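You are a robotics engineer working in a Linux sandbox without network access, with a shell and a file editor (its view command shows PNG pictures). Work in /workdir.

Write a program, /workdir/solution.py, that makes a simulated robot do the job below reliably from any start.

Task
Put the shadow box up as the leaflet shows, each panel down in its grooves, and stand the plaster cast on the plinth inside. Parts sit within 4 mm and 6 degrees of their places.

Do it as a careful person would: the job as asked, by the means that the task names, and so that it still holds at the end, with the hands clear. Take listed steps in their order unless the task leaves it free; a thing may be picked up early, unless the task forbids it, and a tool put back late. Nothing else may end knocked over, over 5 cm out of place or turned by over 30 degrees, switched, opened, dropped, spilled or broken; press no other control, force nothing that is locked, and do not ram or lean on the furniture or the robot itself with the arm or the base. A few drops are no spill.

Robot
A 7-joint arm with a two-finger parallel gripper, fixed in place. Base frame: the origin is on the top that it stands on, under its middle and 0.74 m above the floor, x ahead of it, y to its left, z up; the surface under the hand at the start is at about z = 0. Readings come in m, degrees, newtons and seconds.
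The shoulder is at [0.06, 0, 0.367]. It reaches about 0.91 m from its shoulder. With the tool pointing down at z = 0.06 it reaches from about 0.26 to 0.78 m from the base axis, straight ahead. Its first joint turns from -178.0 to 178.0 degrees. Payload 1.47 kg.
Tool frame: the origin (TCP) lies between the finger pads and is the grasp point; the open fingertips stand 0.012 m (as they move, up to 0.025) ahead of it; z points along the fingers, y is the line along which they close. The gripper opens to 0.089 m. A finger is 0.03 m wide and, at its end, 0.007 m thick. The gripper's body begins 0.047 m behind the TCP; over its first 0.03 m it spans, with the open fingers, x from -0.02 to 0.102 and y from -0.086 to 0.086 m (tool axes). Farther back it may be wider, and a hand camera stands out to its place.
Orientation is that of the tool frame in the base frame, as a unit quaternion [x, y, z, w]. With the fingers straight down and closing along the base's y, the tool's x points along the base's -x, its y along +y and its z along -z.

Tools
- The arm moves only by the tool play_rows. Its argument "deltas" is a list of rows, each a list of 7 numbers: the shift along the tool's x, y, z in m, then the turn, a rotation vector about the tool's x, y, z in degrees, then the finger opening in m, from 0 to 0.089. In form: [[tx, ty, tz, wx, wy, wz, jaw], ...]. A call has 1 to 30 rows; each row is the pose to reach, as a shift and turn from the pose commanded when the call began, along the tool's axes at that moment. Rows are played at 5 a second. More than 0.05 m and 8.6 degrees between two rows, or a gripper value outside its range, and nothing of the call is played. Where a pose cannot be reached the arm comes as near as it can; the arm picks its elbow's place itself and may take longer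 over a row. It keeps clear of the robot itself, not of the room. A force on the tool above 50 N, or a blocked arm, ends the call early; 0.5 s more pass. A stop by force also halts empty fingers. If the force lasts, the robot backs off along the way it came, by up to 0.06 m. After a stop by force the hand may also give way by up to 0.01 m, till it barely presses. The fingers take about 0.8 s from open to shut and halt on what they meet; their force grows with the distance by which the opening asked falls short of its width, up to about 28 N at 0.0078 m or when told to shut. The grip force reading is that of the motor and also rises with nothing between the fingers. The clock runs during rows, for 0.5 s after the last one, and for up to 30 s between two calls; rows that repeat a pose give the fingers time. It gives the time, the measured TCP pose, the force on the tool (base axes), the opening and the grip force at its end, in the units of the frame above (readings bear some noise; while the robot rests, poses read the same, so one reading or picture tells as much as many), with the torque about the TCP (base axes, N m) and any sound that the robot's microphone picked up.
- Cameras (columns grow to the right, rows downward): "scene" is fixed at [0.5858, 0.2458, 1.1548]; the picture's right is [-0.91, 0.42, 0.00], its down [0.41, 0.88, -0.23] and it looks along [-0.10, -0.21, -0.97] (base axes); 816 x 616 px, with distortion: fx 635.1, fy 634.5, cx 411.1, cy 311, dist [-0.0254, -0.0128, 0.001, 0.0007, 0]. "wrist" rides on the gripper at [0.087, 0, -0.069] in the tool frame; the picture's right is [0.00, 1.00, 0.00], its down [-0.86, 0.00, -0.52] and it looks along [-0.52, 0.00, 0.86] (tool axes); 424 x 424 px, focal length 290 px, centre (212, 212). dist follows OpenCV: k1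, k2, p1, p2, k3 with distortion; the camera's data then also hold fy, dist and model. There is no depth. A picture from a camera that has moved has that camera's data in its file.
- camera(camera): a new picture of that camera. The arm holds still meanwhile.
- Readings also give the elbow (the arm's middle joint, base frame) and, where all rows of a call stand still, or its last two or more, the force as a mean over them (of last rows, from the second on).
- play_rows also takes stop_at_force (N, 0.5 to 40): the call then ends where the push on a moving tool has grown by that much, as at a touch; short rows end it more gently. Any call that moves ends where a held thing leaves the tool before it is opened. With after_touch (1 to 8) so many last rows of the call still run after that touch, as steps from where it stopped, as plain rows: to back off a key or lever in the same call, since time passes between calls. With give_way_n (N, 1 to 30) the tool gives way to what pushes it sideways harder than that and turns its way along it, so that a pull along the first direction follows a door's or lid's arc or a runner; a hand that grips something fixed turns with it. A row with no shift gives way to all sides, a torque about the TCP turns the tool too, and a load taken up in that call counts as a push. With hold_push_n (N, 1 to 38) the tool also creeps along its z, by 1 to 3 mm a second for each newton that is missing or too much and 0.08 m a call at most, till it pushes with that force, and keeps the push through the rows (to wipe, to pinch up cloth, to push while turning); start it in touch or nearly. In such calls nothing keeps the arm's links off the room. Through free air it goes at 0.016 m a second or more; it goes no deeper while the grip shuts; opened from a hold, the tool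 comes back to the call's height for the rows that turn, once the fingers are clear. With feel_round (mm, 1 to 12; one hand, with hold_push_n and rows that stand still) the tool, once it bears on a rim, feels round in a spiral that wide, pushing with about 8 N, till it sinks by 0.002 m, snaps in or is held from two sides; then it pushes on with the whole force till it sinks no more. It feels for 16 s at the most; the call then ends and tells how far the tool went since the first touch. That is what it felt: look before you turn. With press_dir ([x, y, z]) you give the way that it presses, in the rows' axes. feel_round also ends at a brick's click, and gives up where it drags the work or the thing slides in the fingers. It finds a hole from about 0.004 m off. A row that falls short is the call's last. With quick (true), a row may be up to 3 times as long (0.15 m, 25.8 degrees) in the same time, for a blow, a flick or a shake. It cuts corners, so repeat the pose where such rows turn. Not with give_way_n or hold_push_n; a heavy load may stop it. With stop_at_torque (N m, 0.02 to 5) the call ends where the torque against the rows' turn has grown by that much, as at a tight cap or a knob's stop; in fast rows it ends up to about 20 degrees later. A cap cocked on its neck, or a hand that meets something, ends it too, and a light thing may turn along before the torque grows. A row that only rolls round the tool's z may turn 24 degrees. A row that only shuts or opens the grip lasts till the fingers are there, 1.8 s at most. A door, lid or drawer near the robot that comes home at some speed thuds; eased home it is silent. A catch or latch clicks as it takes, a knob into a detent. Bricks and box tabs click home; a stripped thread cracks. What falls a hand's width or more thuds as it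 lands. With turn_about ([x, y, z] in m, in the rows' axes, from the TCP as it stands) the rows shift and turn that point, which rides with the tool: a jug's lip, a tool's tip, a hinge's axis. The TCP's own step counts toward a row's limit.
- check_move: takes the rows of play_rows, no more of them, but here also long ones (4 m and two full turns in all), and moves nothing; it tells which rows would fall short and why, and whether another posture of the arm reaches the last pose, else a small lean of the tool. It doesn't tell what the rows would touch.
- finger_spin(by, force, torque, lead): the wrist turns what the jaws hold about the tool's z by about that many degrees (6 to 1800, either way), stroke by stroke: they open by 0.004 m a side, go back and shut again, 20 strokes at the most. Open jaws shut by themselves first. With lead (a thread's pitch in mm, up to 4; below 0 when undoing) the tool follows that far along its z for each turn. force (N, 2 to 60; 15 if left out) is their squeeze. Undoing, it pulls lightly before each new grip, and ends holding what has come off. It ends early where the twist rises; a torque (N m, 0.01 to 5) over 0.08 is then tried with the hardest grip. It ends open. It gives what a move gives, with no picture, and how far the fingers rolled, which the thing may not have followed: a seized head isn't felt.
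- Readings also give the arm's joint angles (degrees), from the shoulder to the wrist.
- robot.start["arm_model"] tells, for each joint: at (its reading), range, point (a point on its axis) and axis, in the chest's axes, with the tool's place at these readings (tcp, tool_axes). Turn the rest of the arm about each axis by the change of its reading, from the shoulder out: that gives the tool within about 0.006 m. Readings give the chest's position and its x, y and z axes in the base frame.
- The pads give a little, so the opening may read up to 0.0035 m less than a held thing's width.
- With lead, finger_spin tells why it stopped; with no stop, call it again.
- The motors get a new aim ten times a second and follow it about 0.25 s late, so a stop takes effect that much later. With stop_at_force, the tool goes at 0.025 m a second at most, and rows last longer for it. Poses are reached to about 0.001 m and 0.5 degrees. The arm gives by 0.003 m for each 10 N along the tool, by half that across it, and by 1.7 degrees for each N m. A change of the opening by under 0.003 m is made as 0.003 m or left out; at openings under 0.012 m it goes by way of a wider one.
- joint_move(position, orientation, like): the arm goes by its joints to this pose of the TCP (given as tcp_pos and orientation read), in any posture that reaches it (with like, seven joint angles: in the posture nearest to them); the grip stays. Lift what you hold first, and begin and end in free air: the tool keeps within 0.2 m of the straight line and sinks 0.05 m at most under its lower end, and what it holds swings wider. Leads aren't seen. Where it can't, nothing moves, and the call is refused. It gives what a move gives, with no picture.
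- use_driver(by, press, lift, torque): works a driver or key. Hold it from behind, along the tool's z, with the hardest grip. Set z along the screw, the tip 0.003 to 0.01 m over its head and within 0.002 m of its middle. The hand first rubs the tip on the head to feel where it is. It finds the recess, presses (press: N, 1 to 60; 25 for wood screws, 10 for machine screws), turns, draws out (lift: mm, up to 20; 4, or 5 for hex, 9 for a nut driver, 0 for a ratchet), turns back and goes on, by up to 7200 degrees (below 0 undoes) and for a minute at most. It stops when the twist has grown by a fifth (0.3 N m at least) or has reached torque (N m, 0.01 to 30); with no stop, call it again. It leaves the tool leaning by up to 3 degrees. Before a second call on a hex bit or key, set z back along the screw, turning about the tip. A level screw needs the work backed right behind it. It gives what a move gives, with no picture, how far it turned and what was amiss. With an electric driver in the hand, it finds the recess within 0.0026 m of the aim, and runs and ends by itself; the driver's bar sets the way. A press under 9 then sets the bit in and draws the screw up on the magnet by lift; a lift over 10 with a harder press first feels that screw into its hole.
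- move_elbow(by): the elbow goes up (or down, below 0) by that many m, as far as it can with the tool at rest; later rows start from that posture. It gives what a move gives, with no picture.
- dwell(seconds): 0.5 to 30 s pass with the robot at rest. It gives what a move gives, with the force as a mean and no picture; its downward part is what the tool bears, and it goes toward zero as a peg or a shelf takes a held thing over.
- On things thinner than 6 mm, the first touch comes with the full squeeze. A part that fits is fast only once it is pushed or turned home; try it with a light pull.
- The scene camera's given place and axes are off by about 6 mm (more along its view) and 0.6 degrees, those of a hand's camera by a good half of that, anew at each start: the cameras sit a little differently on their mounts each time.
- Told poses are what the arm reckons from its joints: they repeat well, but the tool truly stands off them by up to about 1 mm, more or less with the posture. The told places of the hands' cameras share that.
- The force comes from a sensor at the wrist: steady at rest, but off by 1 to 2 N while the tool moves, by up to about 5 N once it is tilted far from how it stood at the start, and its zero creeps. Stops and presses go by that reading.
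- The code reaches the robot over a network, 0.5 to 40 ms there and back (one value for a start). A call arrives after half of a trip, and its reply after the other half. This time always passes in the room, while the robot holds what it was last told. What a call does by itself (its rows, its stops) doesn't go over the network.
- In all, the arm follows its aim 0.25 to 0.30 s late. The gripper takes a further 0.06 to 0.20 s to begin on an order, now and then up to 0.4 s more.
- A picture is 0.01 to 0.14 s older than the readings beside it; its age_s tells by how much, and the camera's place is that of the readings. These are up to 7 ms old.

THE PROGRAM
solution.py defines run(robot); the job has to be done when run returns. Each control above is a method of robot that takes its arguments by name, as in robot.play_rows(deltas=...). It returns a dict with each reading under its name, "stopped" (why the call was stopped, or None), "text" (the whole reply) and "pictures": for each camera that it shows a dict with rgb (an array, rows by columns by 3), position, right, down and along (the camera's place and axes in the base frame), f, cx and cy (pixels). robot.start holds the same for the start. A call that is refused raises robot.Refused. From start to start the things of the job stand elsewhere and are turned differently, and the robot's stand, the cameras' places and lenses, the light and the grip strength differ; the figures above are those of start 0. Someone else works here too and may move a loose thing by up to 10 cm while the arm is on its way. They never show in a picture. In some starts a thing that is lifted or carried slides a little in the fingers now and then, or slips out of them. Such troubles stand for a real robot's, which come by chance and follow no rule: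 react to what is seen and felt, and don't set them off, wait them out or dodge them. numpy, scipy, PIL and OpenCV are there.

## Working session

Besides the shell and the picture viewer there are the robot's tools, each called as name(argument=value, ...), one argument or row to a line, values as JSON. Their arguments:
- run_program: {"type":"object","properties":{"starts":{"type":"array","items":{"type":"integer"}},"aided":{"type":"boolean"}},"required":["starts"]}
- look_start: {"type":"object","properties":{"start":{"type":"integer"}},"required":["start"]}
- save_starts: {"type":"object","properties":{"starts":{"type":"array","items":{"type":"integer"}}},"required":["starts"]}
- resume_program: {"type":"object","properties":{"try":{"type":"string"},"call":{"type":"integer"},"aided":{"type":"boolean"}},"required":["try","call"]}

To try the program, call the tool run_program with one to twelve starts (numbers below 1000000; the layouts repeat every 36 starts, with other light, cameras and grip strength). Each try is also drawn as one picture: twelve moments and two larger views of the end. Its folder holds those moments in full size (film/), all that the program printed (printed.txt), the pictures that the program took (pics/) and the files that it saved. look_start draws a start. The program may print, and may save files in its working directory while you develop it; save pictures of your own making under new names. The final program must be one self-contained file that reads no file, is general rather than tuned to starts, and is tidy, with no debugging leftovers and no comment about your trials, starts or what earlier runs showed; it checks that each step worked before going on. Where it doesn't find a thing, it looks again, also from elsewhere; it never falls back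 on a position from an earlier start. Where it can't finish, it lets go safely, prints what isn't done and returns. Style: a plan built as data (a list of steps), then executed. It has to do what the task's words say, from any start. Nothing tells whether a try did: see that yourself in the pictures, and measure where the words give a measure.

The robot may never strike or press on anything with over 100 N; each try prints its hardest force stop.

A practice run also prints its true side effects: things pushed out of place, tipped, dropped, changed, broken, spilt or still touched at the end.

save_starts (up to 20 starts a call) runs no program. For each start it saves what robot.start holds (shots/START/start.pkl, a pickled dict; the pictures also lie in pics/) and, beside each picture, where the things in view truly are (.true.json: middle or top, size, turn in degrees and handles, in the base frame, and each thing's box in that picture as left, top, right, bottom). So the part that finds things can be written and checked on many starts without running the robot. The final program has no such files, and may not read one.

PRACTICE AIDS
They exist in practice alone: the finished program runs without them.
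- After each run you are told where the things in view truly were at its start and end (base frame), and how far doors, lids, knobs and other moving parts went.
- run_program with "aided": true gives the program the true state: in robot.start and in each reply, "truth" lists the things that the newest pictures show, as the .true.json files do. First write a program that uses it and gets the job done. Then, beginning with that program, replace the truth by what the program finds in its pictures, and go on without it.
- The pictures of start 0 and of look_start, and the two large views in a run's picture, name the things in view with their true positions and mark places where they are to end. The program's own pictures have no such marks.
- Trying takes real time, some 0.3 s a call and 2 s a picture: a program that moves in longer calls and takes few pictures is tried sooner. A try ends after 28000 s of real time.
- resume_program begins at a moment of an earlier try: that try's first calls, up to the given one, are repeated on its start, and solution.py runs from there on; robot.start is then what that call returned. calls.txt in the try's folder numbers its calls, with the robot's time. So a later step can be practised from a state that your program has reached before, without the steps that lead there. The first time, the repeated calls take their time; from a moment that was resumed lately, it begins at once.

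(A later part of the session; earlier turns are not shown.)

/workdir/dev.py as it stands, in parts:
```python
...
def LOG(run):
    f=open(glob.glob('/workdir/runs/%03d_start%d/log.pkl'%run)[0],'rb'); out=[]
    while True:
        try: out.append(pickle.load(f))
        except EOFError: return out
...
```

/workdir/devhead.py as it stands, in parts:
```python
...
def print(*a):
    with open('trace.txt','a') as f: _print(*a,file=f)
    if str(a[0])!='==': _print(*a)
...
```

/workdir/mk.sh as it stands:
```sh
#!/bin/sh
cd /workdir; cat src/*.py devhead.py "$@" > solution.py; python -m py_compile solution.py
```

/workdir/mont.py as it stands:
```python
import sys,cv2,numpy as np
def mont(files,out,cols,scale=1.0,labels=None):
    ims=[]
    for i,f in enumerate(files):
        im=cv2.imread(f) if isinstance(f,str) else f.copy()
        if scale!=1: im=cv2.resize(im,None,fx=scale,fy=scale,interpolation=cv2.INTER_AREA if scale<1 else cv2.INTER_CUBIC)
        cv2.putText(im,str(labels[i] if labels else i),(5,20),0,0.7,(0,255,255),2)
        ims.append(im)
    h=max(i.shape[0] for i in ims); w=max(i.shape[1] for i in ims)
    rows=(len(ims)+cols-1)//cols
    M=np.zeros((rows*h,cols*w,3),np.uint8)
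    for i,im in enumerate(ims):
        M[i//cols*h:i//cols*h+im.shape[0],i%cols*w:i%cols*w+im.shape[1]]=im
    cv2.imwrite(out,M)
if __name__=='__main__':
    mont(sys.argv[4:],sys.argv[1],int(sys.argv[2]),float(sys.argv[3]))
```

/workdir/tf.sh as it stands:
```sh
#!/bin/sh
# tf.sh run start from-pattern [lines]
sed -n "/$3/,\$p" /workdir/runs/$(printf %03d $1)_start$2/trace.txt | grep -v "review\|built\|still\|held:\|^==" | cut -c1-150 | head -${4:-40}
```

run_program(
  starts=[132,82,89,105],
  aided=true,
)

```text
start 132: the program ran to its end; ended at 489 s after 254 calls; force stops 4, the hardest at 60 N; side effects: none; picture: runs/031_start132/film.png
truly, at the start (base frame, m): stage floor middle [0.28, -0.132, 0.014], turned 158.0 degrees; corner post middle [0.422, -0.566, 0.099], turned 93.0 degrees; corner post middle [0.292, -0.572, 0.099], turned 93.0 degrees; end post middle [0.357, -0.569, 0.099], turned 93.0 degrees; end post middle [0.227, -0.576, 0.099], turned 93.0 degrees; back panel middle [0.284, 0.248, 0.083], turned -177.0 degrees; side panel middle [0.289, 0.158, 0.083], turned -177.0 degrees; side panel middle [0.294, 0.068, 0.083], turned -177.0 degrees; tie rail middle [0.335, -0.519, 0.011], turned 0.0 degrees; tie rail middle [0.363, -0.438, 0.011], turned -1.0 degrees; roof shade middle [0.293, -0.378, 0.017], turned -177.0 degrees; turning plinth middle [0.427, 0.077, 0.017], turned 11.0 degrees; plaster cast middle [0.303, 0.122, 0.052], turned 6.0 degrees; leaflet middle [-0.065, -0.415, 0.133], turned 90.0 degrees; parts board middle [0.297, -0.468, 0.011], turned 93.0 degrees
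truly, at the end (base frame, m): stage floor middle [0.226, -0.233, 0.014], turned 118.0 degrees; corner post middle [0.251, -0.453, 0.032], turned 34.0 degrees; corner post middle [0.111, -0.17, 0.096], turned 28.0 degrees; end post middle [0.387, -0.38, 0.033], turned -148.0 degrees; end post middle [0.239, -0.102, 0.096], turned -62.0 degrees; back panel middle [0.245, -0.262, 0.129], turned 159.0 degrees; side panel middle [0.232, -0.305, 0.144], turned 161.0 degrees; side panel middle [0.198, -0.344, 0.151], turned 159.0 degrees; tie rail middle [0.332, -0.552, 0.011], turned 7.0 degrees; tie rail middle [0.349, -0.469, 0.011], turned 6.0 degrees; roof shade middle [0.273, -0.416, 0.017], turned -172.0 degrees
front right post: the arm was stopped: the arm fell short
back panel: the back panel slipped out of the fingers
back panel: the arm was stopped: stopped in row 5: the force on the tool passed its limit at 50 N (the readings are from after the stop); the commanded pose is now the measured one
back panel: the arm was stopped: the arm fell short
back panel: the arm was stopped: stopped in row 6: the force on the tool passed its limit at 60 N (the readings are from after the stop); the commanded pose is now the measured one
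back panel: the back panel has been moved
plinth: there is no way to take the plinth
plinth: there is no way to take the plinth
plinth: there is no way to take the plinth
plinth: there is no way to take the plinth
plinth: there is no way to take the plinth
plinth: there is no way to take the plinth
plinth: there is no way to take the plinth
plinth: there is no way to take the plinth
plinth: there is no way to take the plinth
plinth: there is no way to take the plinth
plinth: there is no way to take the plinth
stopped: the plinth couldn't be fitted
not done: plinth
not done: plaster cast
not done: back panel
not done: red panel
not done: white panel
not done: left tie rail
not done: right tie rail
not done: roof shade

start 82: the program ran to its end; ended at 535 s after 316 calls; force stops 0; side effects: none; picture: runs/031_start82/film.png
truly, at the start (base frame, m): stage floor middle [0.331, 0.145, 0.014], turned 28.0 degrees; corner post middle [0.709, -0.044, 0.099], turned 146.0 degrees; corner post middle [0.636, -0.151, 0.099], turned 146.0 degrees; end post middle [0.673, -0.098, 0.099], turned 146.0 degrees; end post middle [0.599, -0.205, 0.099], turned 146.0 degrees; back panel middle [0.04, 0.405, 0.083], turned -135.0 degrees; side panel middle [0.104, 0.341, 0.083], turned -135.0 degrees; side panel middle [0.168, 0.278, 0.083], turned -135.0 degrees; tie rail middle [0.638, -0.027, 0.011], turned -131.0 degrees; tie rail middle [0.555, -0.06, 0.011], turned -124.0 degrees; roof shade middle [0.481, -0.034, 0.017], turned -124.0 degrees; turning plinth middle [0.308, 0.429, 0.015], turned -128.0 degrees; plaster cast middle [0.26, 0.361, 0.052], turned 127.0 degrees; parts board middle [0.556, -0.085, 0.011], turned 146.0 degrees; leaflet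 middle [0.238, -0.278, 0.133], turned 117.0 degrees
truly, at the end (base frame, m): stage floor middle [0.331, 0.145, 0.014], turned 28.0 degrees; corner post middle [0.2, 0.158, 0.096], turned 28.0 degrees; corner post middle [0.395, 0.26, 0.096], turned -63.0 degrees; end post middle [0.267, 0.031, 0.096], turned -152.0 degrees; end post middle [0.462, 0.132, 0.096], turned -152.0 degrees; back panel middle [0.298, 0.21, 0.093], turned -152.0 degrees; side panel middle [0.233, 0.095, 0.093], turned 118.0 degrees; side panel middle [0.428, 0.196, 0.093], turned -62.0 degrees; tie rail middle [0.234, 0.095, 0.173], turned -63.0 degrees; tie rail middle [0.428, 0.197, 0.173], turned -62.0 degrees; roof shade middle [0.306, 0.195, 0.181], turned 28.0 degrees; turning plinth middle [0.337, 0.134, 0.029], turned -42.0 degrees; plaster cast middle [0.337, 0.134, 0.08], turned 155.0 degrees; parts board middle [0.131, 0.371, 0.014], turned 135.0 degrees
left tie rail: the tie rail slipped out of the fingers

start 89: the program ran to its end; ended at 494 s after 292 calls; force stops 0; side effects: none; picture: runs/031_start89/film.png
truly, at the start (base frame, m): stage floor middle [0.416, 0.06, 0.014], turned 40.0 degrees; corner post middle [0.79, -0.121, 0.099], turned 135.0 degrees; corner post middle [0.698, -0.213, 0.099], turned 135.0 degrees; end post middle [0.744, -0.167, 0.099], turned 135.0 degrees; end post middle [0.652, -0.259, 0.099], turned 135.0 degrees; back panel middle [0.138, 0.348, 0.083], turned -140.0 degrees; side panel middle [0.196, 0.279, 0.083], turned -140.0 degrees; side panel middle [0.254, 0.21, 0.083], turned -140.0 degrees; tie rail middle [0.731, -0.123, 0.011], turned 44.0 degrees; tie rail middle [0.572, -0.296, 0.011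], turned -31.0 degrees; roof shade middle [0.568, -0.069, 0.017], turned -135.0 degrees; turning plinth middle [0.347, 0.364, 0.017], turned 48.0 degrees; plaster cast middle [0.139, 0.514, 0.023], turned 32.0 degrees; leaflet middle [0.383, -0.348, 0.133], turned 132.0 degrees; parts board middle [0.632, -0.133, 0.011], turned 135.0 degrees
truly, at the end (base frame, m): stage floor middle [0.416, 0.06, 0.014], turned 40.0 degrees; corner post middle [0.455, 0.186, 0.096], turned -50.0 degrees; corner post middle [0.285, 0.046, 0.096], turned 40.0 degrees; end post middle [0.547, 0.074, 0.096], turned -140.0 degrees; end post middle [0.377, -0.065, 0.096], turned -140.0 degrees; back panel middle [0.37, 0.116, 0.093], turned -141.0 degrees; side panel middle [0.331, -0.01, 0.093], turned 130.0 degrees; side panel middle [0.501, 0.13, 0.093], turned -51.0 degrees; tie rail middle [0.501, 0.13, 0.173], turned 129.0 degrees; tie rail middle [0.331, -0.009, 0.173], turned 130.0 degrees; roof shade middle [0.38, 0.103, 0.181], turned 40.0 degrees; turning plinth middle [0.423, 0.051, 0.029], turned 87.0 degrees; plaster cast middle [0.423, 0.051, 0.08], turned 58.0 degrees; parts board middle [0.228, 0.303, 0.014], turned 130.0 degrees

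start 105: the program ran to its end; ended at 498 s after 282 calls; force stops 0; side effects: none; picture: runs/031_start105/film.png
truly, at the start (base frame, m): stage floor middle [0.387, -0.206, 0.014], turned 180.0 degrees; corner post middle [0.492, -0.647, 0.099], turned 91.0 degrees; corner post middle [0.362, -0.649, 0.099], turned 91.0 degrees; end post middle [0.427, -0.648, 0.099], turned 91.0 degrees; end post middle [0.297, -0.65, 0.099], turned 91.0 degrees; back panel middle [0.314, 0.199, 0.083], turned -175.0 degrees; side panel middle [0.322, 0.109, 0.083], turned -175.0 degrees; side panel middle [0.329, 0.019, 0.083], turned -175.0 degrees; tie rail middle [0.391, -0.587, 0.011], turned -179.0 degrees; tie rail middle [0.21, -0.493, 0.01], turned -83.0 degrees; roof shade middle [0.368, -0.455, 0.017], turned -179.0 degrees; turning plinth middle [0.443, 0.035, 0.017], turned -163.0 degrees; plaster cast middle [0.296, 0.16, 0.052], turned -177.0 degrees; parts board middle [0.361, 0.114, 0.014], turned 95.0 degrees
truly, at the end (base frame, m): stage floor middle [0.388, -0.206, 0.014], turned 180.0 degrees; corner post middle [0.277, -0.278, 0.096], turned 89.0 degrees; corner post middle [0.497, -0.279, 0.096], turned 180.0 degrees; end post middle [0.278, -0.133, 0.096], turned 1.0 degrees; end post middle [0.498, -0.135, 0.096], turned 0.0 degrees; side panel middle [0.498, -0.207, 0.093], turned 90.0 degrees; side panel middle [0.278, -0.206, 0.093], turned 89.0 degrees; tie rail middle [0.498, -0.208, 0.173], turned 90.0 degrees; tie rail middle [0.277, -0.206, 0.173], turned 89.0 degrees; roof shade middle [0.388, -0.263, 0.181], turned 180.0 degrees; turning plinth middle [0.387, -0.195, 0.029], turned -118.0 degrees; plaster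 cast middle [0.387, -0.195, 0.08], turned 3.0 degrees; parts board middle [0.37, -0.545, 0.011], turned 91.0 degrees
```

```bash
cd /workdir; ./tf.sh 31 132 "== front right post" 90
```

```text
  t169 v25 choose: 4.9976 [ 0. 0. -20. -0. -158. -0.] 0.0400 True
  t176 v26 pick: share 0.92 sup 54 [-0.28 0.54 -0.92 -0.09 -0.23 1.02]
  t178 v27 pick: share 0.88 sup 128 [ 0. 0.17 0.17 0.36 -0.12 -0.24]
  t183 v27 grip: 0.0240 [-0.2, 0.2, 0.1]
  t195 v28 TRUTH: end post [-0.37 -0.5  -0.29] 0
  t195 v28 slid: share 0.67 sup 90 [-0.03 0.51 0.12 0.23 -0.06 0.39] 25 25
  t199 v28 down: [-0.09 -0.33 19.78] [0.0, -0.2, -0.7] False
  t201 v28 down: [-0.34 -0.25  5.68] [-0.1, 0.4, -0.6] False
  t202 v28 down: [-0.15 -0.2   0.58] [-0.6, 0.4, 0.2] True
front right post: the arm was stopped: the arm fell short
  t205 v28 choose: 5.1815 [ 11.31 0. -18.69 166.3 -0. -68.88] 0.0400 True
  t208 v28 unwind: [-136.6   63.3  128.9  157.   -29.1   93.8 -134.2] [-17.28  -7.41   0.36 139.11   3.43  93.19   3.55]
  t222 v29 pick: share 0.69 sup 115 [ 22.37 10.55 4.46 0.22 0.05 -89.21]
  t222 v29 choose: 7.9184 [ 0. 0. -20. 110.4 -110.4 29.58] 0.0400 True
  t231 v30 pick: share 0.80 sup 167 [-1.04 -0.47 -4.35 -0.13 -0.07 85.37]
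  t231 v30 choose: 5.2412 [ 0. 0. -20. -0. -150. -0.] 0.0400 True
  t235 v31 pick: share 0.77 sup 216 [-0.12 0.11 -0.06 -0.11 -0.02 0.05]
  t240 v31 grip: 0.0240 [-0.3, 0.4, -0.4]
  t244 v32 TRUTH: end post [ 0.03 -0.46 -0.52] 0
  t244 v32 slid: share 0.66 sup 92 [-0.3 0.36 0.36 0.51 0.34 -0.85] 24 25
  t244 v32 WIDER: share 0.82 sup 169 [-17.52 -5.2 -0.01 -0. 0. -3.68]
  t247 v32 down: [-0.21  0.13 20.1 ] [0.0, 0.2, -0.6] False
  t249 v32 down: [-0.36 -0.17  6.1 ] [0.0, 0.2, -0.5] False
  t250 v32 down: [ 0.22 -0.05 -0.7 ] [-0.6, 0.4, 0.7] True
  t253 v33 pick: share 0.83 sup 58 [ 0.22 0.56 0.21 -0.1 0.06 0.14]
  t253 v33 choose: 4.1892 [ 1.94 -3.36 3.49 -83.33 -144.33 -10.97] 0.0740 True
  t265 v34 pick: share 0.59 sup 132 [ 0.43 -0.69 -1.32 0.19 0.51 4.58]
  t267 v35 pick: share 0.54 sup 266 [-0.06 0.35 0.98 -0.27 -0.68 0. ]
  t272 v35 grip: 0.0575 [-0.3, 0.2, -0.1]
  t285 v36 TRUTH: turning plinth [-0.48 -0.6   0.02] 1
  t285 v36 slid: share 0.57 sup 148 [ 0.3 0.41 -0.07 0.15 -0.4 -1.27] 26 22
  t289 v36 down: [-0.58 -0.04 14.62] [0.1, 0.1, -0.2] False
  t291 v36 down: [-0.28 -0.14  0.82] [-0.2, 0.2, -0.4] False
  t292 v36 down: [-0.33 -0.05  0.33] [-0.4, 0.5, 1.0] True
  t295 v37 pick: share 0.79 sup 117 [-0.47 0.98 1.88 0.09 0.14 -0.01]
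  t295 v37 choose: 7.2350 [ 0. 0. -3. 127.28 127.28 0. ] 0.0460 True
  t305 v38 pick: share 0.98 sup 45 [ 1.27 0.44 0.23 -0.25 -0.15 0.02]
  t307 v39 pick: share 0.98 sup 45 [-0.01 0.04 0.06 -0.06 -0.06 0. ]
  t312 v39 grip: 0.0292 [-0.7, 0.0, 0.6]
  t325 v40 TRUTH: plaster cast [-0.67 -0.5   2.35] 1
  t325 v40 slid: share 0.36 sup 95 [ 13.74 0.29 -4.87 -1. -12.81 0.8 ] -4 41
  t325 v40 plinth: share 0.50 sup 83 [-0.18 -0.06]
  t329 v40 down: [-0.5   0.34 11.73] [0.1, 0.1, -1.1] False
  t332 v40 down: [0.11 0.36 0.13] [0.0, 0.0, -0.2] True
  t335 v41 pick: share 0.92 sup 93 [ 0.49 0.34 -0.32 -0.27 -0.01 0. ]
  t335 v41 choose: 0.0300 [ 48. 0. -30. 180. 0. 0.] 0.0280 True
  t340 v42 pick: share 0.67 sup 154 [-0.02 -0. -0.01 0.38 0.01 -0.2 ]
  t342 v43 pick: share 0.67 sup 340 [ 0.02 0.05 0. 0.06 -0.01 0.03]
  t348 v43 grip: 0.0041 [0.3, 0.1, -0.4]
  t352 v43 LOST: time_s: 351.6; tcp_pos: [0.3314, 0.2086, 0.2641]; orientation: [1.0, 0.005, 0.0, -0.015]; force: [0.0, 0.4, -0.4]; wrist_torque: [-0.
back panel: the back panel slipped out of the fingers
  t357 v46 find: back panel 1.1022 [282.05 157.17 135.81 26.9 0.81 4.28]
  t357 v46    fit: share 0.83 sup 195 [284.53 156.63 137.73 28.58 1.04 3.93]
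  t357 v46 choose: 11.8182 [ 56.67 0.86 -21.59 160. 0. 0. ] 0.0444 False
  t374 v47 pick: share 0.68 sup 372 [-0.56 -0.34 0.5 0.25 -0.25 -0.04]
  t377 v48 pick: share 0.67 sup 544 [-0.01 -0.36 -0.38 0.06 0.1 -0.06]
  t388 v48 grip: 0.0197 [-0.8, -4.2, 9.8]
  t390 v48 berth: 1.2999 [466.92 191.84 155. 0. 0. 100. ] 72
  t399 v48 set down: [-0.35  0.04 -5.26]
  t408 v48 shifted: 0.0119
  t416 v49 TRUTH: back panel [ 3.05 -5.76  2.84] 6
  t416 v49 slid: share 0.31 sup 131 [ 0.49 2.26 6.74 0.1 -2.68 -0.88] -11 -13
  t416 v49 SLID: False [-1.67 2.16 3.61 0.38 -1.17 -0.48]
  t416 v49 berth: 1.3906 [ 236.03 -261.74 149. 0. 0. -20. ] 192
  t421 v49 SHORT: time_s: 420.7; tcp_pos: [0.2954, -0.279, 0.3031]; orientation: [0.983, -0.184, 0.014, 0.008]; force: [0.3, 0.2, -0.4]; wrist_torque:
  t421 v49 JOINTS:
back panel: the arm was stopped: stopped in row 5: the force on the tool passed its limit at 50 N (the readings are from after the stop); the commande
  t425 v49 berth: 1.0189 [ 240.43 -267.34 149. 0. 0. -20. ] 160
  t432 v49 SHORT: time_s: 431.5; tcp_pos: [0.3004, -0.2888, 0.2331]; orientation: [0.982, -0.183, 0.015, 0.049]; force: [1.6, 2.9, -2.9]; wrist_torque
  t432 v49 JOINTS:
back panel: the arm was stopped: the arm fell short
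  t435 v49 berth: 1.0554 [ 242.03 -263.04 149. 0. 0. -20. ] 168
  t437 v49 SHORT: time_s: 436.8; tcp_pos: [0.291, -0.2832, 0.188]; orientation: [0.985, -0.17, -0.001, -0.002]; force: [9.9, 11.7, 40.8]; wrist_torque
  t437 v49 JOINTS:
  t442 v49 set down: [-0.7   0.95 60.69]
back panel: the arm was stopped: stopped in row 6: the force on the tool passed its limit at 60 N (the readings are from after the stop); the commande
  t445 v49 choose: 0.0009 [ 48. 0. -30. 180. 0. 0.] 0.0280 True
  t448 v50 pick: share 0.68 sup 160 [-2.81 -5.81 -0.03 -1.49 0.02 -0.58]
back panel: the back panel has been moved
  t452 v51 REFUSED: [ 177.71 -380.55 460. 131.58 -83.78 41.49]
  t458 v54 find: back panel 0.4210 [ 3.5 -271. 95.97 -61.65 84.74 85.48]
  t458 v54    fit: share 0.48 sup 70 [ -2.04 -271.58 92.77 -64.62 88.15 83.7 ]
  t458 v54 find: white panel 0.9074 [ 296.47 -530.36 138.44 1.39 -38.47 -167.3 ]
  t458 v54    fit: share 0.62 sup 82 [ 302.86 -528.69 139.89 -0.24 -39.57 -166.94]
  t458 v54 find: roof shade 0.4739 [ 278.78 -517.71 122.02 52.79 62.6 -71.77]
  t458 v54    fit: share 0.61 sup 125 [ 279.92 -521.43 128.12 52.92 62.12 -73.25]
  t458 v54 find: tie rail 1.6494 [ 329.32 -543.59 31.18 -1.08 1.41 6.86]
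  t458 v54    fit: share 0.70 sup 87 [ 331.76 -541.27 29.57 0.08 5.03 3.33]
  t458 v54 find: plinth 1.1886 [ 284.56 -481.05 25.57 48.57 102.79 88.81]
  t458 v54    fit: share 0.37 sup 77 [ 288.4 -481.81 22.6 49.97 103.36 87.06]
```

View /workdir/runs/031_start132/film.png

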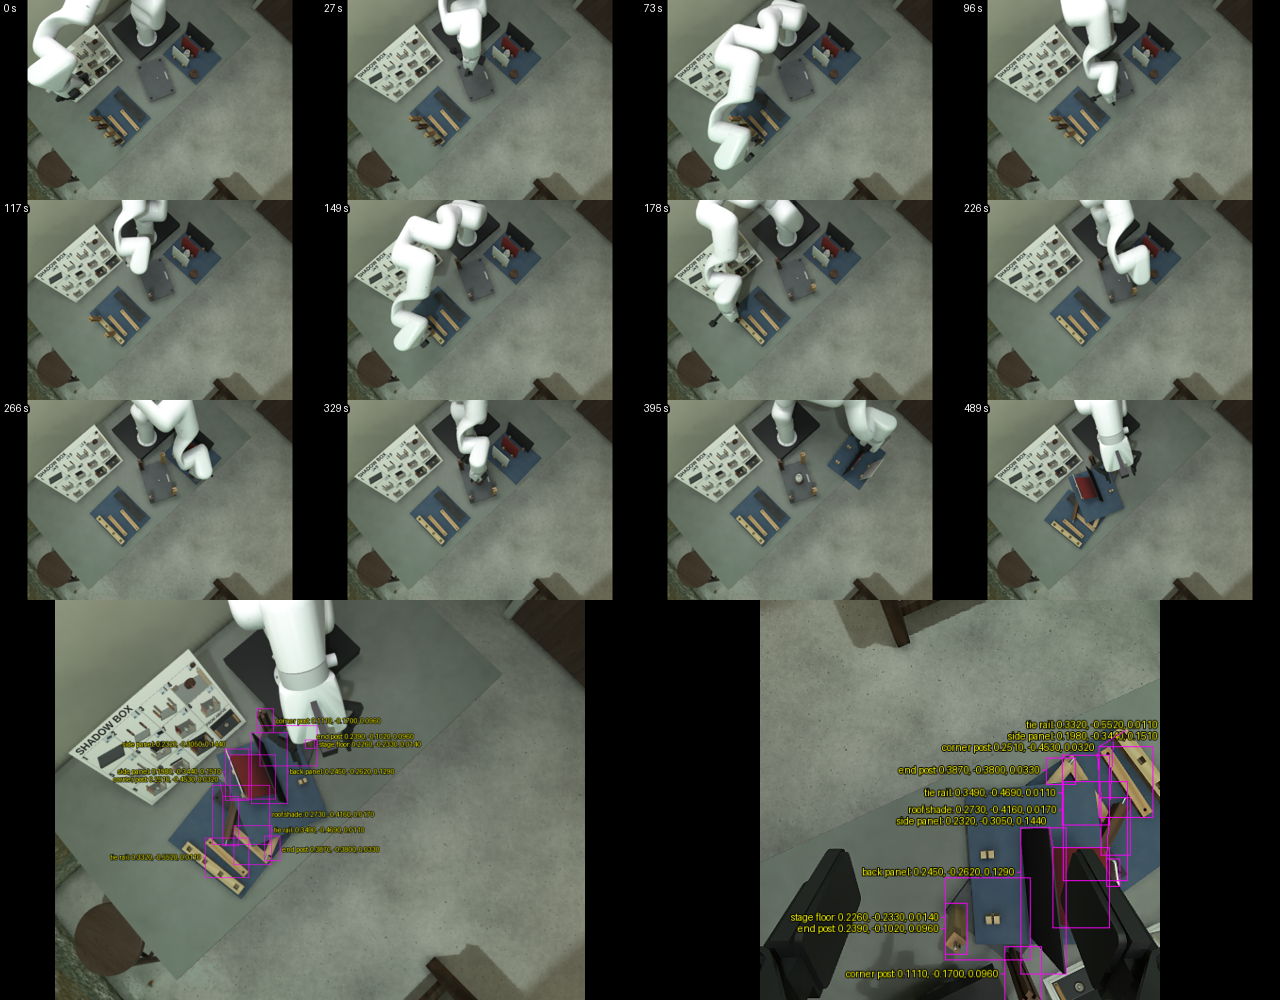

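```bash
cd /workdir; cat lg.py; python lg.py 31 132 183 215; echo; python lg.py 31 132 377 422
```

```text
import sys
from dev import *
r=(int(sys.argv[1]),int(sys.argv[2])); a,b=float(sys.argv[3]),float(sys.argv[4])
for n2,k2,x2 in LOG(r):
    if a<=x2['time_s']<=b:
        print(n2[:5],x2['time_s'],np.array(x2['tcp_pos'])*1000//1,Rotation.from_quat(x2['orientation']).as_matrix()[:,2],np.array(x2['joint angles']).astype(int),x2['opening'],x2['force'],str(x2['stopped'])[:30],len(k2.get('deltas',[])))
play_ 183.0 [ 226. -575.  150.] [ 0.02 -0.37 -0.93] [-88  30  13 115 -39  16  45] 0.024 [-0.2, 0.2, 0.1] None 2
play_ 184.3 [ 226. -575.  181.] [ 0.02 -0.37 -0.93] [-90  26  16 116 -35  19  41] 0.024 [-0.2, 0.5, -0.7] None 4
play_ 189.8 [ 213. -238.  203.] [ 0.18  0.33 -0.93] [-173   50  103  151  -33   63 -100] 0.024 [0.0, 0.2, -0.7] None 23
play_ 194.9 [203. -24. 199.] [-0.35  0.14 -0.93] [-149   52  130  168  -29   77 -143] 0.024 [-0.2, 0.2, -1.0] None 21
play_ 197.2 [204. -24. 186.] [-0.35  0.14 -0.93] [-148   50  127  169  -31   74 -143] 0.024 [-0.2, 0.2, -0.6] None 1
play_ 199.1 [204. -24. 167.] [-0.35  0.14 -0.93] [-133   70  107  167  -50   86 -126] 0.024 [0.0, -0.2, -0.7] None 4
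play_ 201.0 [204. -25. 153.] [-0.35  0.14 -0.93] [-130   76  100  167  -57   90 -123] 0.024 [-0.1, 0.4, -0.6] None 7
play_ 202.2 [204. -24. 148.] [-0.35  0.14 -0.93] [-130   78   98  167  -60   92 -122] 0.024 [-0.6, 0.4, 0.2] stopped in row 3: the force on 3
play_ 203.6 [204. -24. 148.] [-0.35  0.14 -0.93] [-130   78   98  167  -60   92 -122] 0.0405 [-0.5, 0.3, -0.3] None 2
play_ 205.1 [226. -33. 210.] [-0.35  0.14 -0.93] [-125   79  111  160  -47   98 -121] 0.0405 [-0.3, 0.1, 0.1] None 5
play_ 208.4 [225. -33. 266.] [-0.34  0.14 -0.93] [-136   63  128  157  -29   93 -134] 0.0605 [-0.3, 0.1, -0.2] None 2
joint 210.5 [342. -47. 119.] [-0.43 -0.04 -0.9 ] [ -70   21   62  143  -28   57 -134] 0.0605 [-0.5, 0.1, -0.3] None 0
joint 213.2 [590. -83. 515.] [ 0.75 -0.28 -0.6 ] [  -8  -19    0  129  -29   20 -133] 0.0605 [0.3, 0.3, 0.0] None 0

play_ 378.4 [340. 160. 183.] [-0.01  0.16 -0.99] [ 25 -14   0 160  16  31   9] 0.0443 [-0.2, 0.3, -0.4] None 1
play_ 381.7 [340. 170. 119.] [-0.01  0.16 -0.99] [ 29   0   1 160  27  17   1] 0.0443 [-0.1, 0.2, -0.4] None 14
play_ 387.5 [341. 169. 122.] [-0.01  0.16 -0.99] [ 29   0   1 160  26  17   1] 0.0197 [-0.8, -4.2, 9.8] None 2
play_ 389.0 [337. 211. 133.] [-0.    0.15 -0.99] [ 32   0   4 157  22  19  11] 0.0116 [-0.5, 0.0, -4.9] None 5
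play_ 390.4 [337. 211. 162.] [-0.    0.16 -0.99] [ 31  -6   4 157  18  25  15] 0.0111 [0.0, 0.4, -6.0] None 4
play_ 395.4 [457. 248. 196.] [ 0.  0. -1.] [ 31  10   0 127   0  41 -68] 0.0111 [-0.1, 0.3, -5.7] None 20
play_ 399.1 [457. 248. 133.] [-0.    0.01 -1.  ] [ 33  18  -1 128   1  32 -69] 0.0111 [-1.1, 0.1, -0.8] stopped in row 16: the force o 17
play_ 400.2 [457. 248. 133.] [-0.    0.01 -1.  ] [ 33  18  -1 128   1  32 -69] 0.0165 [0.1, 0.2, -0.4] None 2
play_ 401.0 [457. 248. 135.] [-0.    0.01 -1.  ] [ 33  18  -1 128   1  32 -69] 0.0165 [0.1, 0.2, -0.4] None 1
play_ 401.9 [459. 239. 124.] [-0.    0.01 -1.  ] [ 32  19  -1 129   1  30 -70] 0.0165 [0.2, 0.3, -0.3] None 2
play_ 402.7 [459. 239. 125.] [-0.    0.01 -1.  ] [ 32  19  -1 129   1  30 -70] 0.0159 [0.0, 0.3, -0.3] None 1
play_ 408.4 [458. 239. 125.] [-0. -0. -1.] [ 32  19  -1 129   1  31 -70] 0.0119 [-2.1, 1.6, 0.3] None 2
play_ 409.8 [459. 239. 153.] [-0.  0. -1.] [ 32  15  -1 129   0  35 -69] 0.0119 [0.4, -0.1, -5.6] None 4
play_ 415.3 [ 326. -182.  323.] [ 0.    0.01 -1.  ] [ -8 -31 -23 144 -12  65   1] 0.0119 [1.4, 2.0, -5.9] None 23
play_ 416.0 [ 326. -182.  323.] [ 0.    0.01 -1.  ] [ -8 -31 -22 144 -12  65   2] 0.0116 [1.2, 1.4, -5.9] None 1
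play_ 420.7 [ 295. -279.  303.] [ 0.02 -0.02 -1.  ] [-11 -24 -35 141 -16  58 -15] 0.0219 [0.3, 0.2, -0.4] stopped in row 11: the force o 13
play_ 421.7 [ 294. -278.  352.] [ 0.03 -0.02 -1.  ] [-11 -27 -32 135 -15  67 -14] 0.0119 [0.3, 0.3, -5.1] None 2
```

```bash
cd /workdir; export OMP_NUM_THREADS=1; python - <<'EOF'
from dev import *
import re
for f in sorted(glob.glob('runs/0[23]*/log.pkl')):
    r=tuple(map(int,re.findall(r'(\d+)_start(\d+)',f)[0])); L=LOG(r)
    if len(L)<60: continue
    J=np.array([x['joint angles'] for n,k,x in L]); t=np.array([x['time_s'] for n,k,x in L]); i=abs(J[:,2]).argmax()
    print(r,len(L),'max j3 %.0f at t%.0f'%(J[i,2],t[i]),'n>60',(abs(J[:,2])>60).sum(),'min elbow z %.2f'%min(x['elbow'][2] for n,k,x in L),'min|j6| %.0f'%abs(J[:,5]).min())
EOF
grep -c "JOINTS\|SHORT\|REFUSED\|unwind" runs/031*/trace.txt; grep -h "JOINTS\|SHORT\|REFUSED\|unwind\|SLID\|LOST\|WIDER\|drag\| met" runs/031_start{82,89,105}/trace.txt | cut -c1-150; grep -n "208\.\|205\." runs/031_start132/calls.txt | cut -c1-100
```

```text
(22, 53) 232 max j3 -134 at t280 n>60 8 min elbow z 0.33 min|j6| 9
(22, 60) 164 max j3 -74 at t305 n>60 2 min elbow z 0.51 min|j6| 1
(22, 81) 130 max j3 -65 at t104 n>60 6 min elbow z 0.52 min|j6| 8
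(25, 60) 296 max j3 -155 at t501 n>60 82 min elbow z 0.50 min|j6| 0
(25, 81) 216 max j3 -64 at t97 n>60 4 min elbow z 0.52 min|j6| 7
(28, 38) 449 max j3 120 at t187 n>60 8 min elbow z 0.45 min|j6| 0
(28, 43) 91 max j3 46 at t182 n>60 0 min elbow z 0.41 min|j6| 6
(28, 47) 98 max j3 79 at t141 n>60 1 min elbow z 0.40 min|j6| 9
(29, 43) 134 max j3 -34 at t197 n>60 0 min elbow z 0.40 min|j6| 2
(29, 49) 225 max j3 112 at t1 n>60 1 min elbow z 0.46 min|j6| 6
(31, 105) 217 max j3 61 at t176 n>60 1 min elbow z 0.39 min|j6| 14
(31, 132) 198 max j3 130 at t195 n>60 17 min elbow z 0.43 min|j6| 12
(31, 82) 244 max j3 -116 at t1 n>60 3 min elbow z 0.51 min|j6| 12
(31, 89) 224 max j3 -66 at t138 n>60 10 min elbow z 0.44 min|j6| 8
runs/031_start105/trace.txt:0
runs/031_start132/trace.txt:8
runs/031_start82/trace.txt:7
runs/031_start89/trace.txt:0
  t1 v-1 unwind: [  86.2   59.4 -115.7  122.6   51.    92.2  135.4] [-31.11 -46.35   0.24 133.94   4.2   57.61  -7.01]
  t92 v14 JOINTS:
  t329 v43 JOINTS:
  t332 v43 unwind: [ 76.6 -25.    3.4 137.6   3.2  66.1  33.5] [  -8.94  -18.91   26.91  130.3  -170.91  -66.92 -104.47]
  t363 v45 unwind: [ -31.3  -28.9   41.1  147.4 -158.   -57.1 -124.1] [ 66.19 -29.79   0.19 154.58   2.5   54.35  19.84]
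  t422 v52 JOINTS:
  t425 v52 LOST: time_s: 424.7; tcp_pos: [0.6387, -0.0278, 0.2058]; orientation: [0.909, 0.416, -0.004, 0.001]; force: [0.4, 0.3, 0.1]; wrist_torque: 
  t452 v58 JOINTS:
  t415 v55 drag: [ 729.75 -123.76 39.61 173.87 46.59 0. ] [-19.15  16.07   0.  ]
  t89 v15 WIDER: share 0.49 sup 162 [0.57 0.62 0. 0. 0. 0.02]
111:111 205.1 s play_rows
112:112 208.4 s play_rows
```

```bash
cd /workdir; cat > tmp/e.py <<'EOF'

def run(robot):
    p=lambda s:_print(s['time_s'],s['tcp_pos'],s['joint angles'],s['elbow'],s['stopped'],s['force'])
    p(robot.start)
    for by in (0.3,0.3):
        try: s=robot.move_elbow(by=by); p(s); _print(s['text'][-300:])
        except robot.Refused as e: _print('refused',e)
EOF
./mk.sh tmp/e.py
```

```text
(no output)
```

resume_program(
  try="031_start132",
  call=112,
)

```text
start 132: the program ran to its end; ended at 211 s after 2 calls; force stops 0; side effects: none; picture: runs/032_start132/film.png
truly, at the start (base frame, m): stage floor middle [0.28, -0.132, 0.014], turned 158.0 degrees; corner post middle [0.422, -0.566, 0.099], turned 93.0 degrees; corner post middle [0.292, -0.572, 0.099], turned 93.0 degrees; end post middle [0.357, -0.569, 0.099], turned 93.0 degrees; end post middle [0.227, -0.576, 0.099], turned 93.0 degrees; back panel middle [0.284, 0.248, 0.083], turned -177.0 degrees; side panel middle [0.289, 0.158, 0.083], turned -177.0 degrees; side panel middle [0.294, 0.068, 0.083], turned -177.0 degrees; tie rail middle [0.335, -0.519, 0.011], turned 0.0 degrees; tie rail middle [0.363, -0.438, 0.011], turned -1.0 degrees; roof shade middle [0.293, -0.378, 0.017], turned -177.0 degrees; turning plinth middle [0.427, 0.077, 0.017], turned 11.0 degrees; plaster cast middle [0.303, 0.122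, 0.052], turned 6.0 degrees; leaflet middle [-0.065, -0.415, 0.133], turned 90.0 degrees; parts board middle [0.297, -0.468, 0.011], turned 93.0 degrees
truly, at the end (base frame, m): stage floor middle [0.28, -0.132, 0.014], turned 158.0 degrees; corner post middle [0.354, -0.239, 0.096], turned 158.0 degrees; corner post middle [0.151, -0.158, 0.096], turned 68.0 degrees; end post middle [0.408, -0.106, 0.096], turned -22.0 degrees; end post middle [0.204, -0.024, 0.096], turned -22.0 degrees; back panel middle [0.284, 0.248, 0.083], turned -177.0 degrees; side panel middle [0.289, 0.158, 0.083], turned -177.0 degrees; side panel middle [0.294, 0.068, 0.083], turned -177.0 degrees; tie rail middle [0.335, -0.519, 0.011], turned 0.0 degrees; tie rail middle [0.363, -0.438, 0.011], turned -1.0 degrees; roof shade middle [0.293, -0.378, 0.017], turned -177.0 degrees; turning plinth middle [0.427, 0.077, 0.017], turned 11.0 degrees; plaster cast middle [0.303, 0.122, 0.052], turned 6.0 degrees; parts board middle [0.329, 0.162, 0.014], turned 93.0 degrees
208.4 [0.2258, -0.033, 0.2666] [-136.6, 63.3, 128.9, 157.0, -29.1, 93.8, -134.2] [-0.092, -0.199, 0.5279] None [-0.3, 0.1, -0.2]
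209.8 [0.2257, -0.0325, 0.2671] [-171.6, 42.4, 158.1, 159.0, -8.3, 83.0, -161.2] [-0.0969, -0.0432, 0.616] None [-0.4, 0.0, 0.0]
.0, -0.06, -0.01]
opening: 0.0605
gripper_force: 0.0
joint angles: [-171.6, 42.4, 158.1, 159.0, -8.3, 83.0, -161.2]
elbow: [-0.0969, -0.0432, 0.616]
out of reach, approached as far as the arm can: row 1
chest position: [0.0, 0.0, 0.367]
chest axes: [[1.0, 0.0, 0.0], [0.0, 1.0, 0.0], [0.0, 0.0, 1.0]]
210.6 [0.2257, -0.0327, 0.2673] [-171.4, 42.5, 158.0, 159.0, -8.4, 83.1, -161.1] [-0.097, -0.0439, 0.6159] None [-0.3, 0.1, 0.0]
01, -0.06, -0.01]
opening: 0.0605
gripper_force: 0.1
joint angles: [-171.4, 42.5, 158.0, 159.0, -8.4, 83.1, -161.1]
elbow: [-0.097, -0.0439, 0.6159]
out of reach, approached as far as the arm can: row 1
chest position: [0.0, 0.0, 0.367]
chest axes: [[1.0, 0.0, 0.0], [0.0, 1.0, 0.0], [0.0, 0.0, 1.0]]
```

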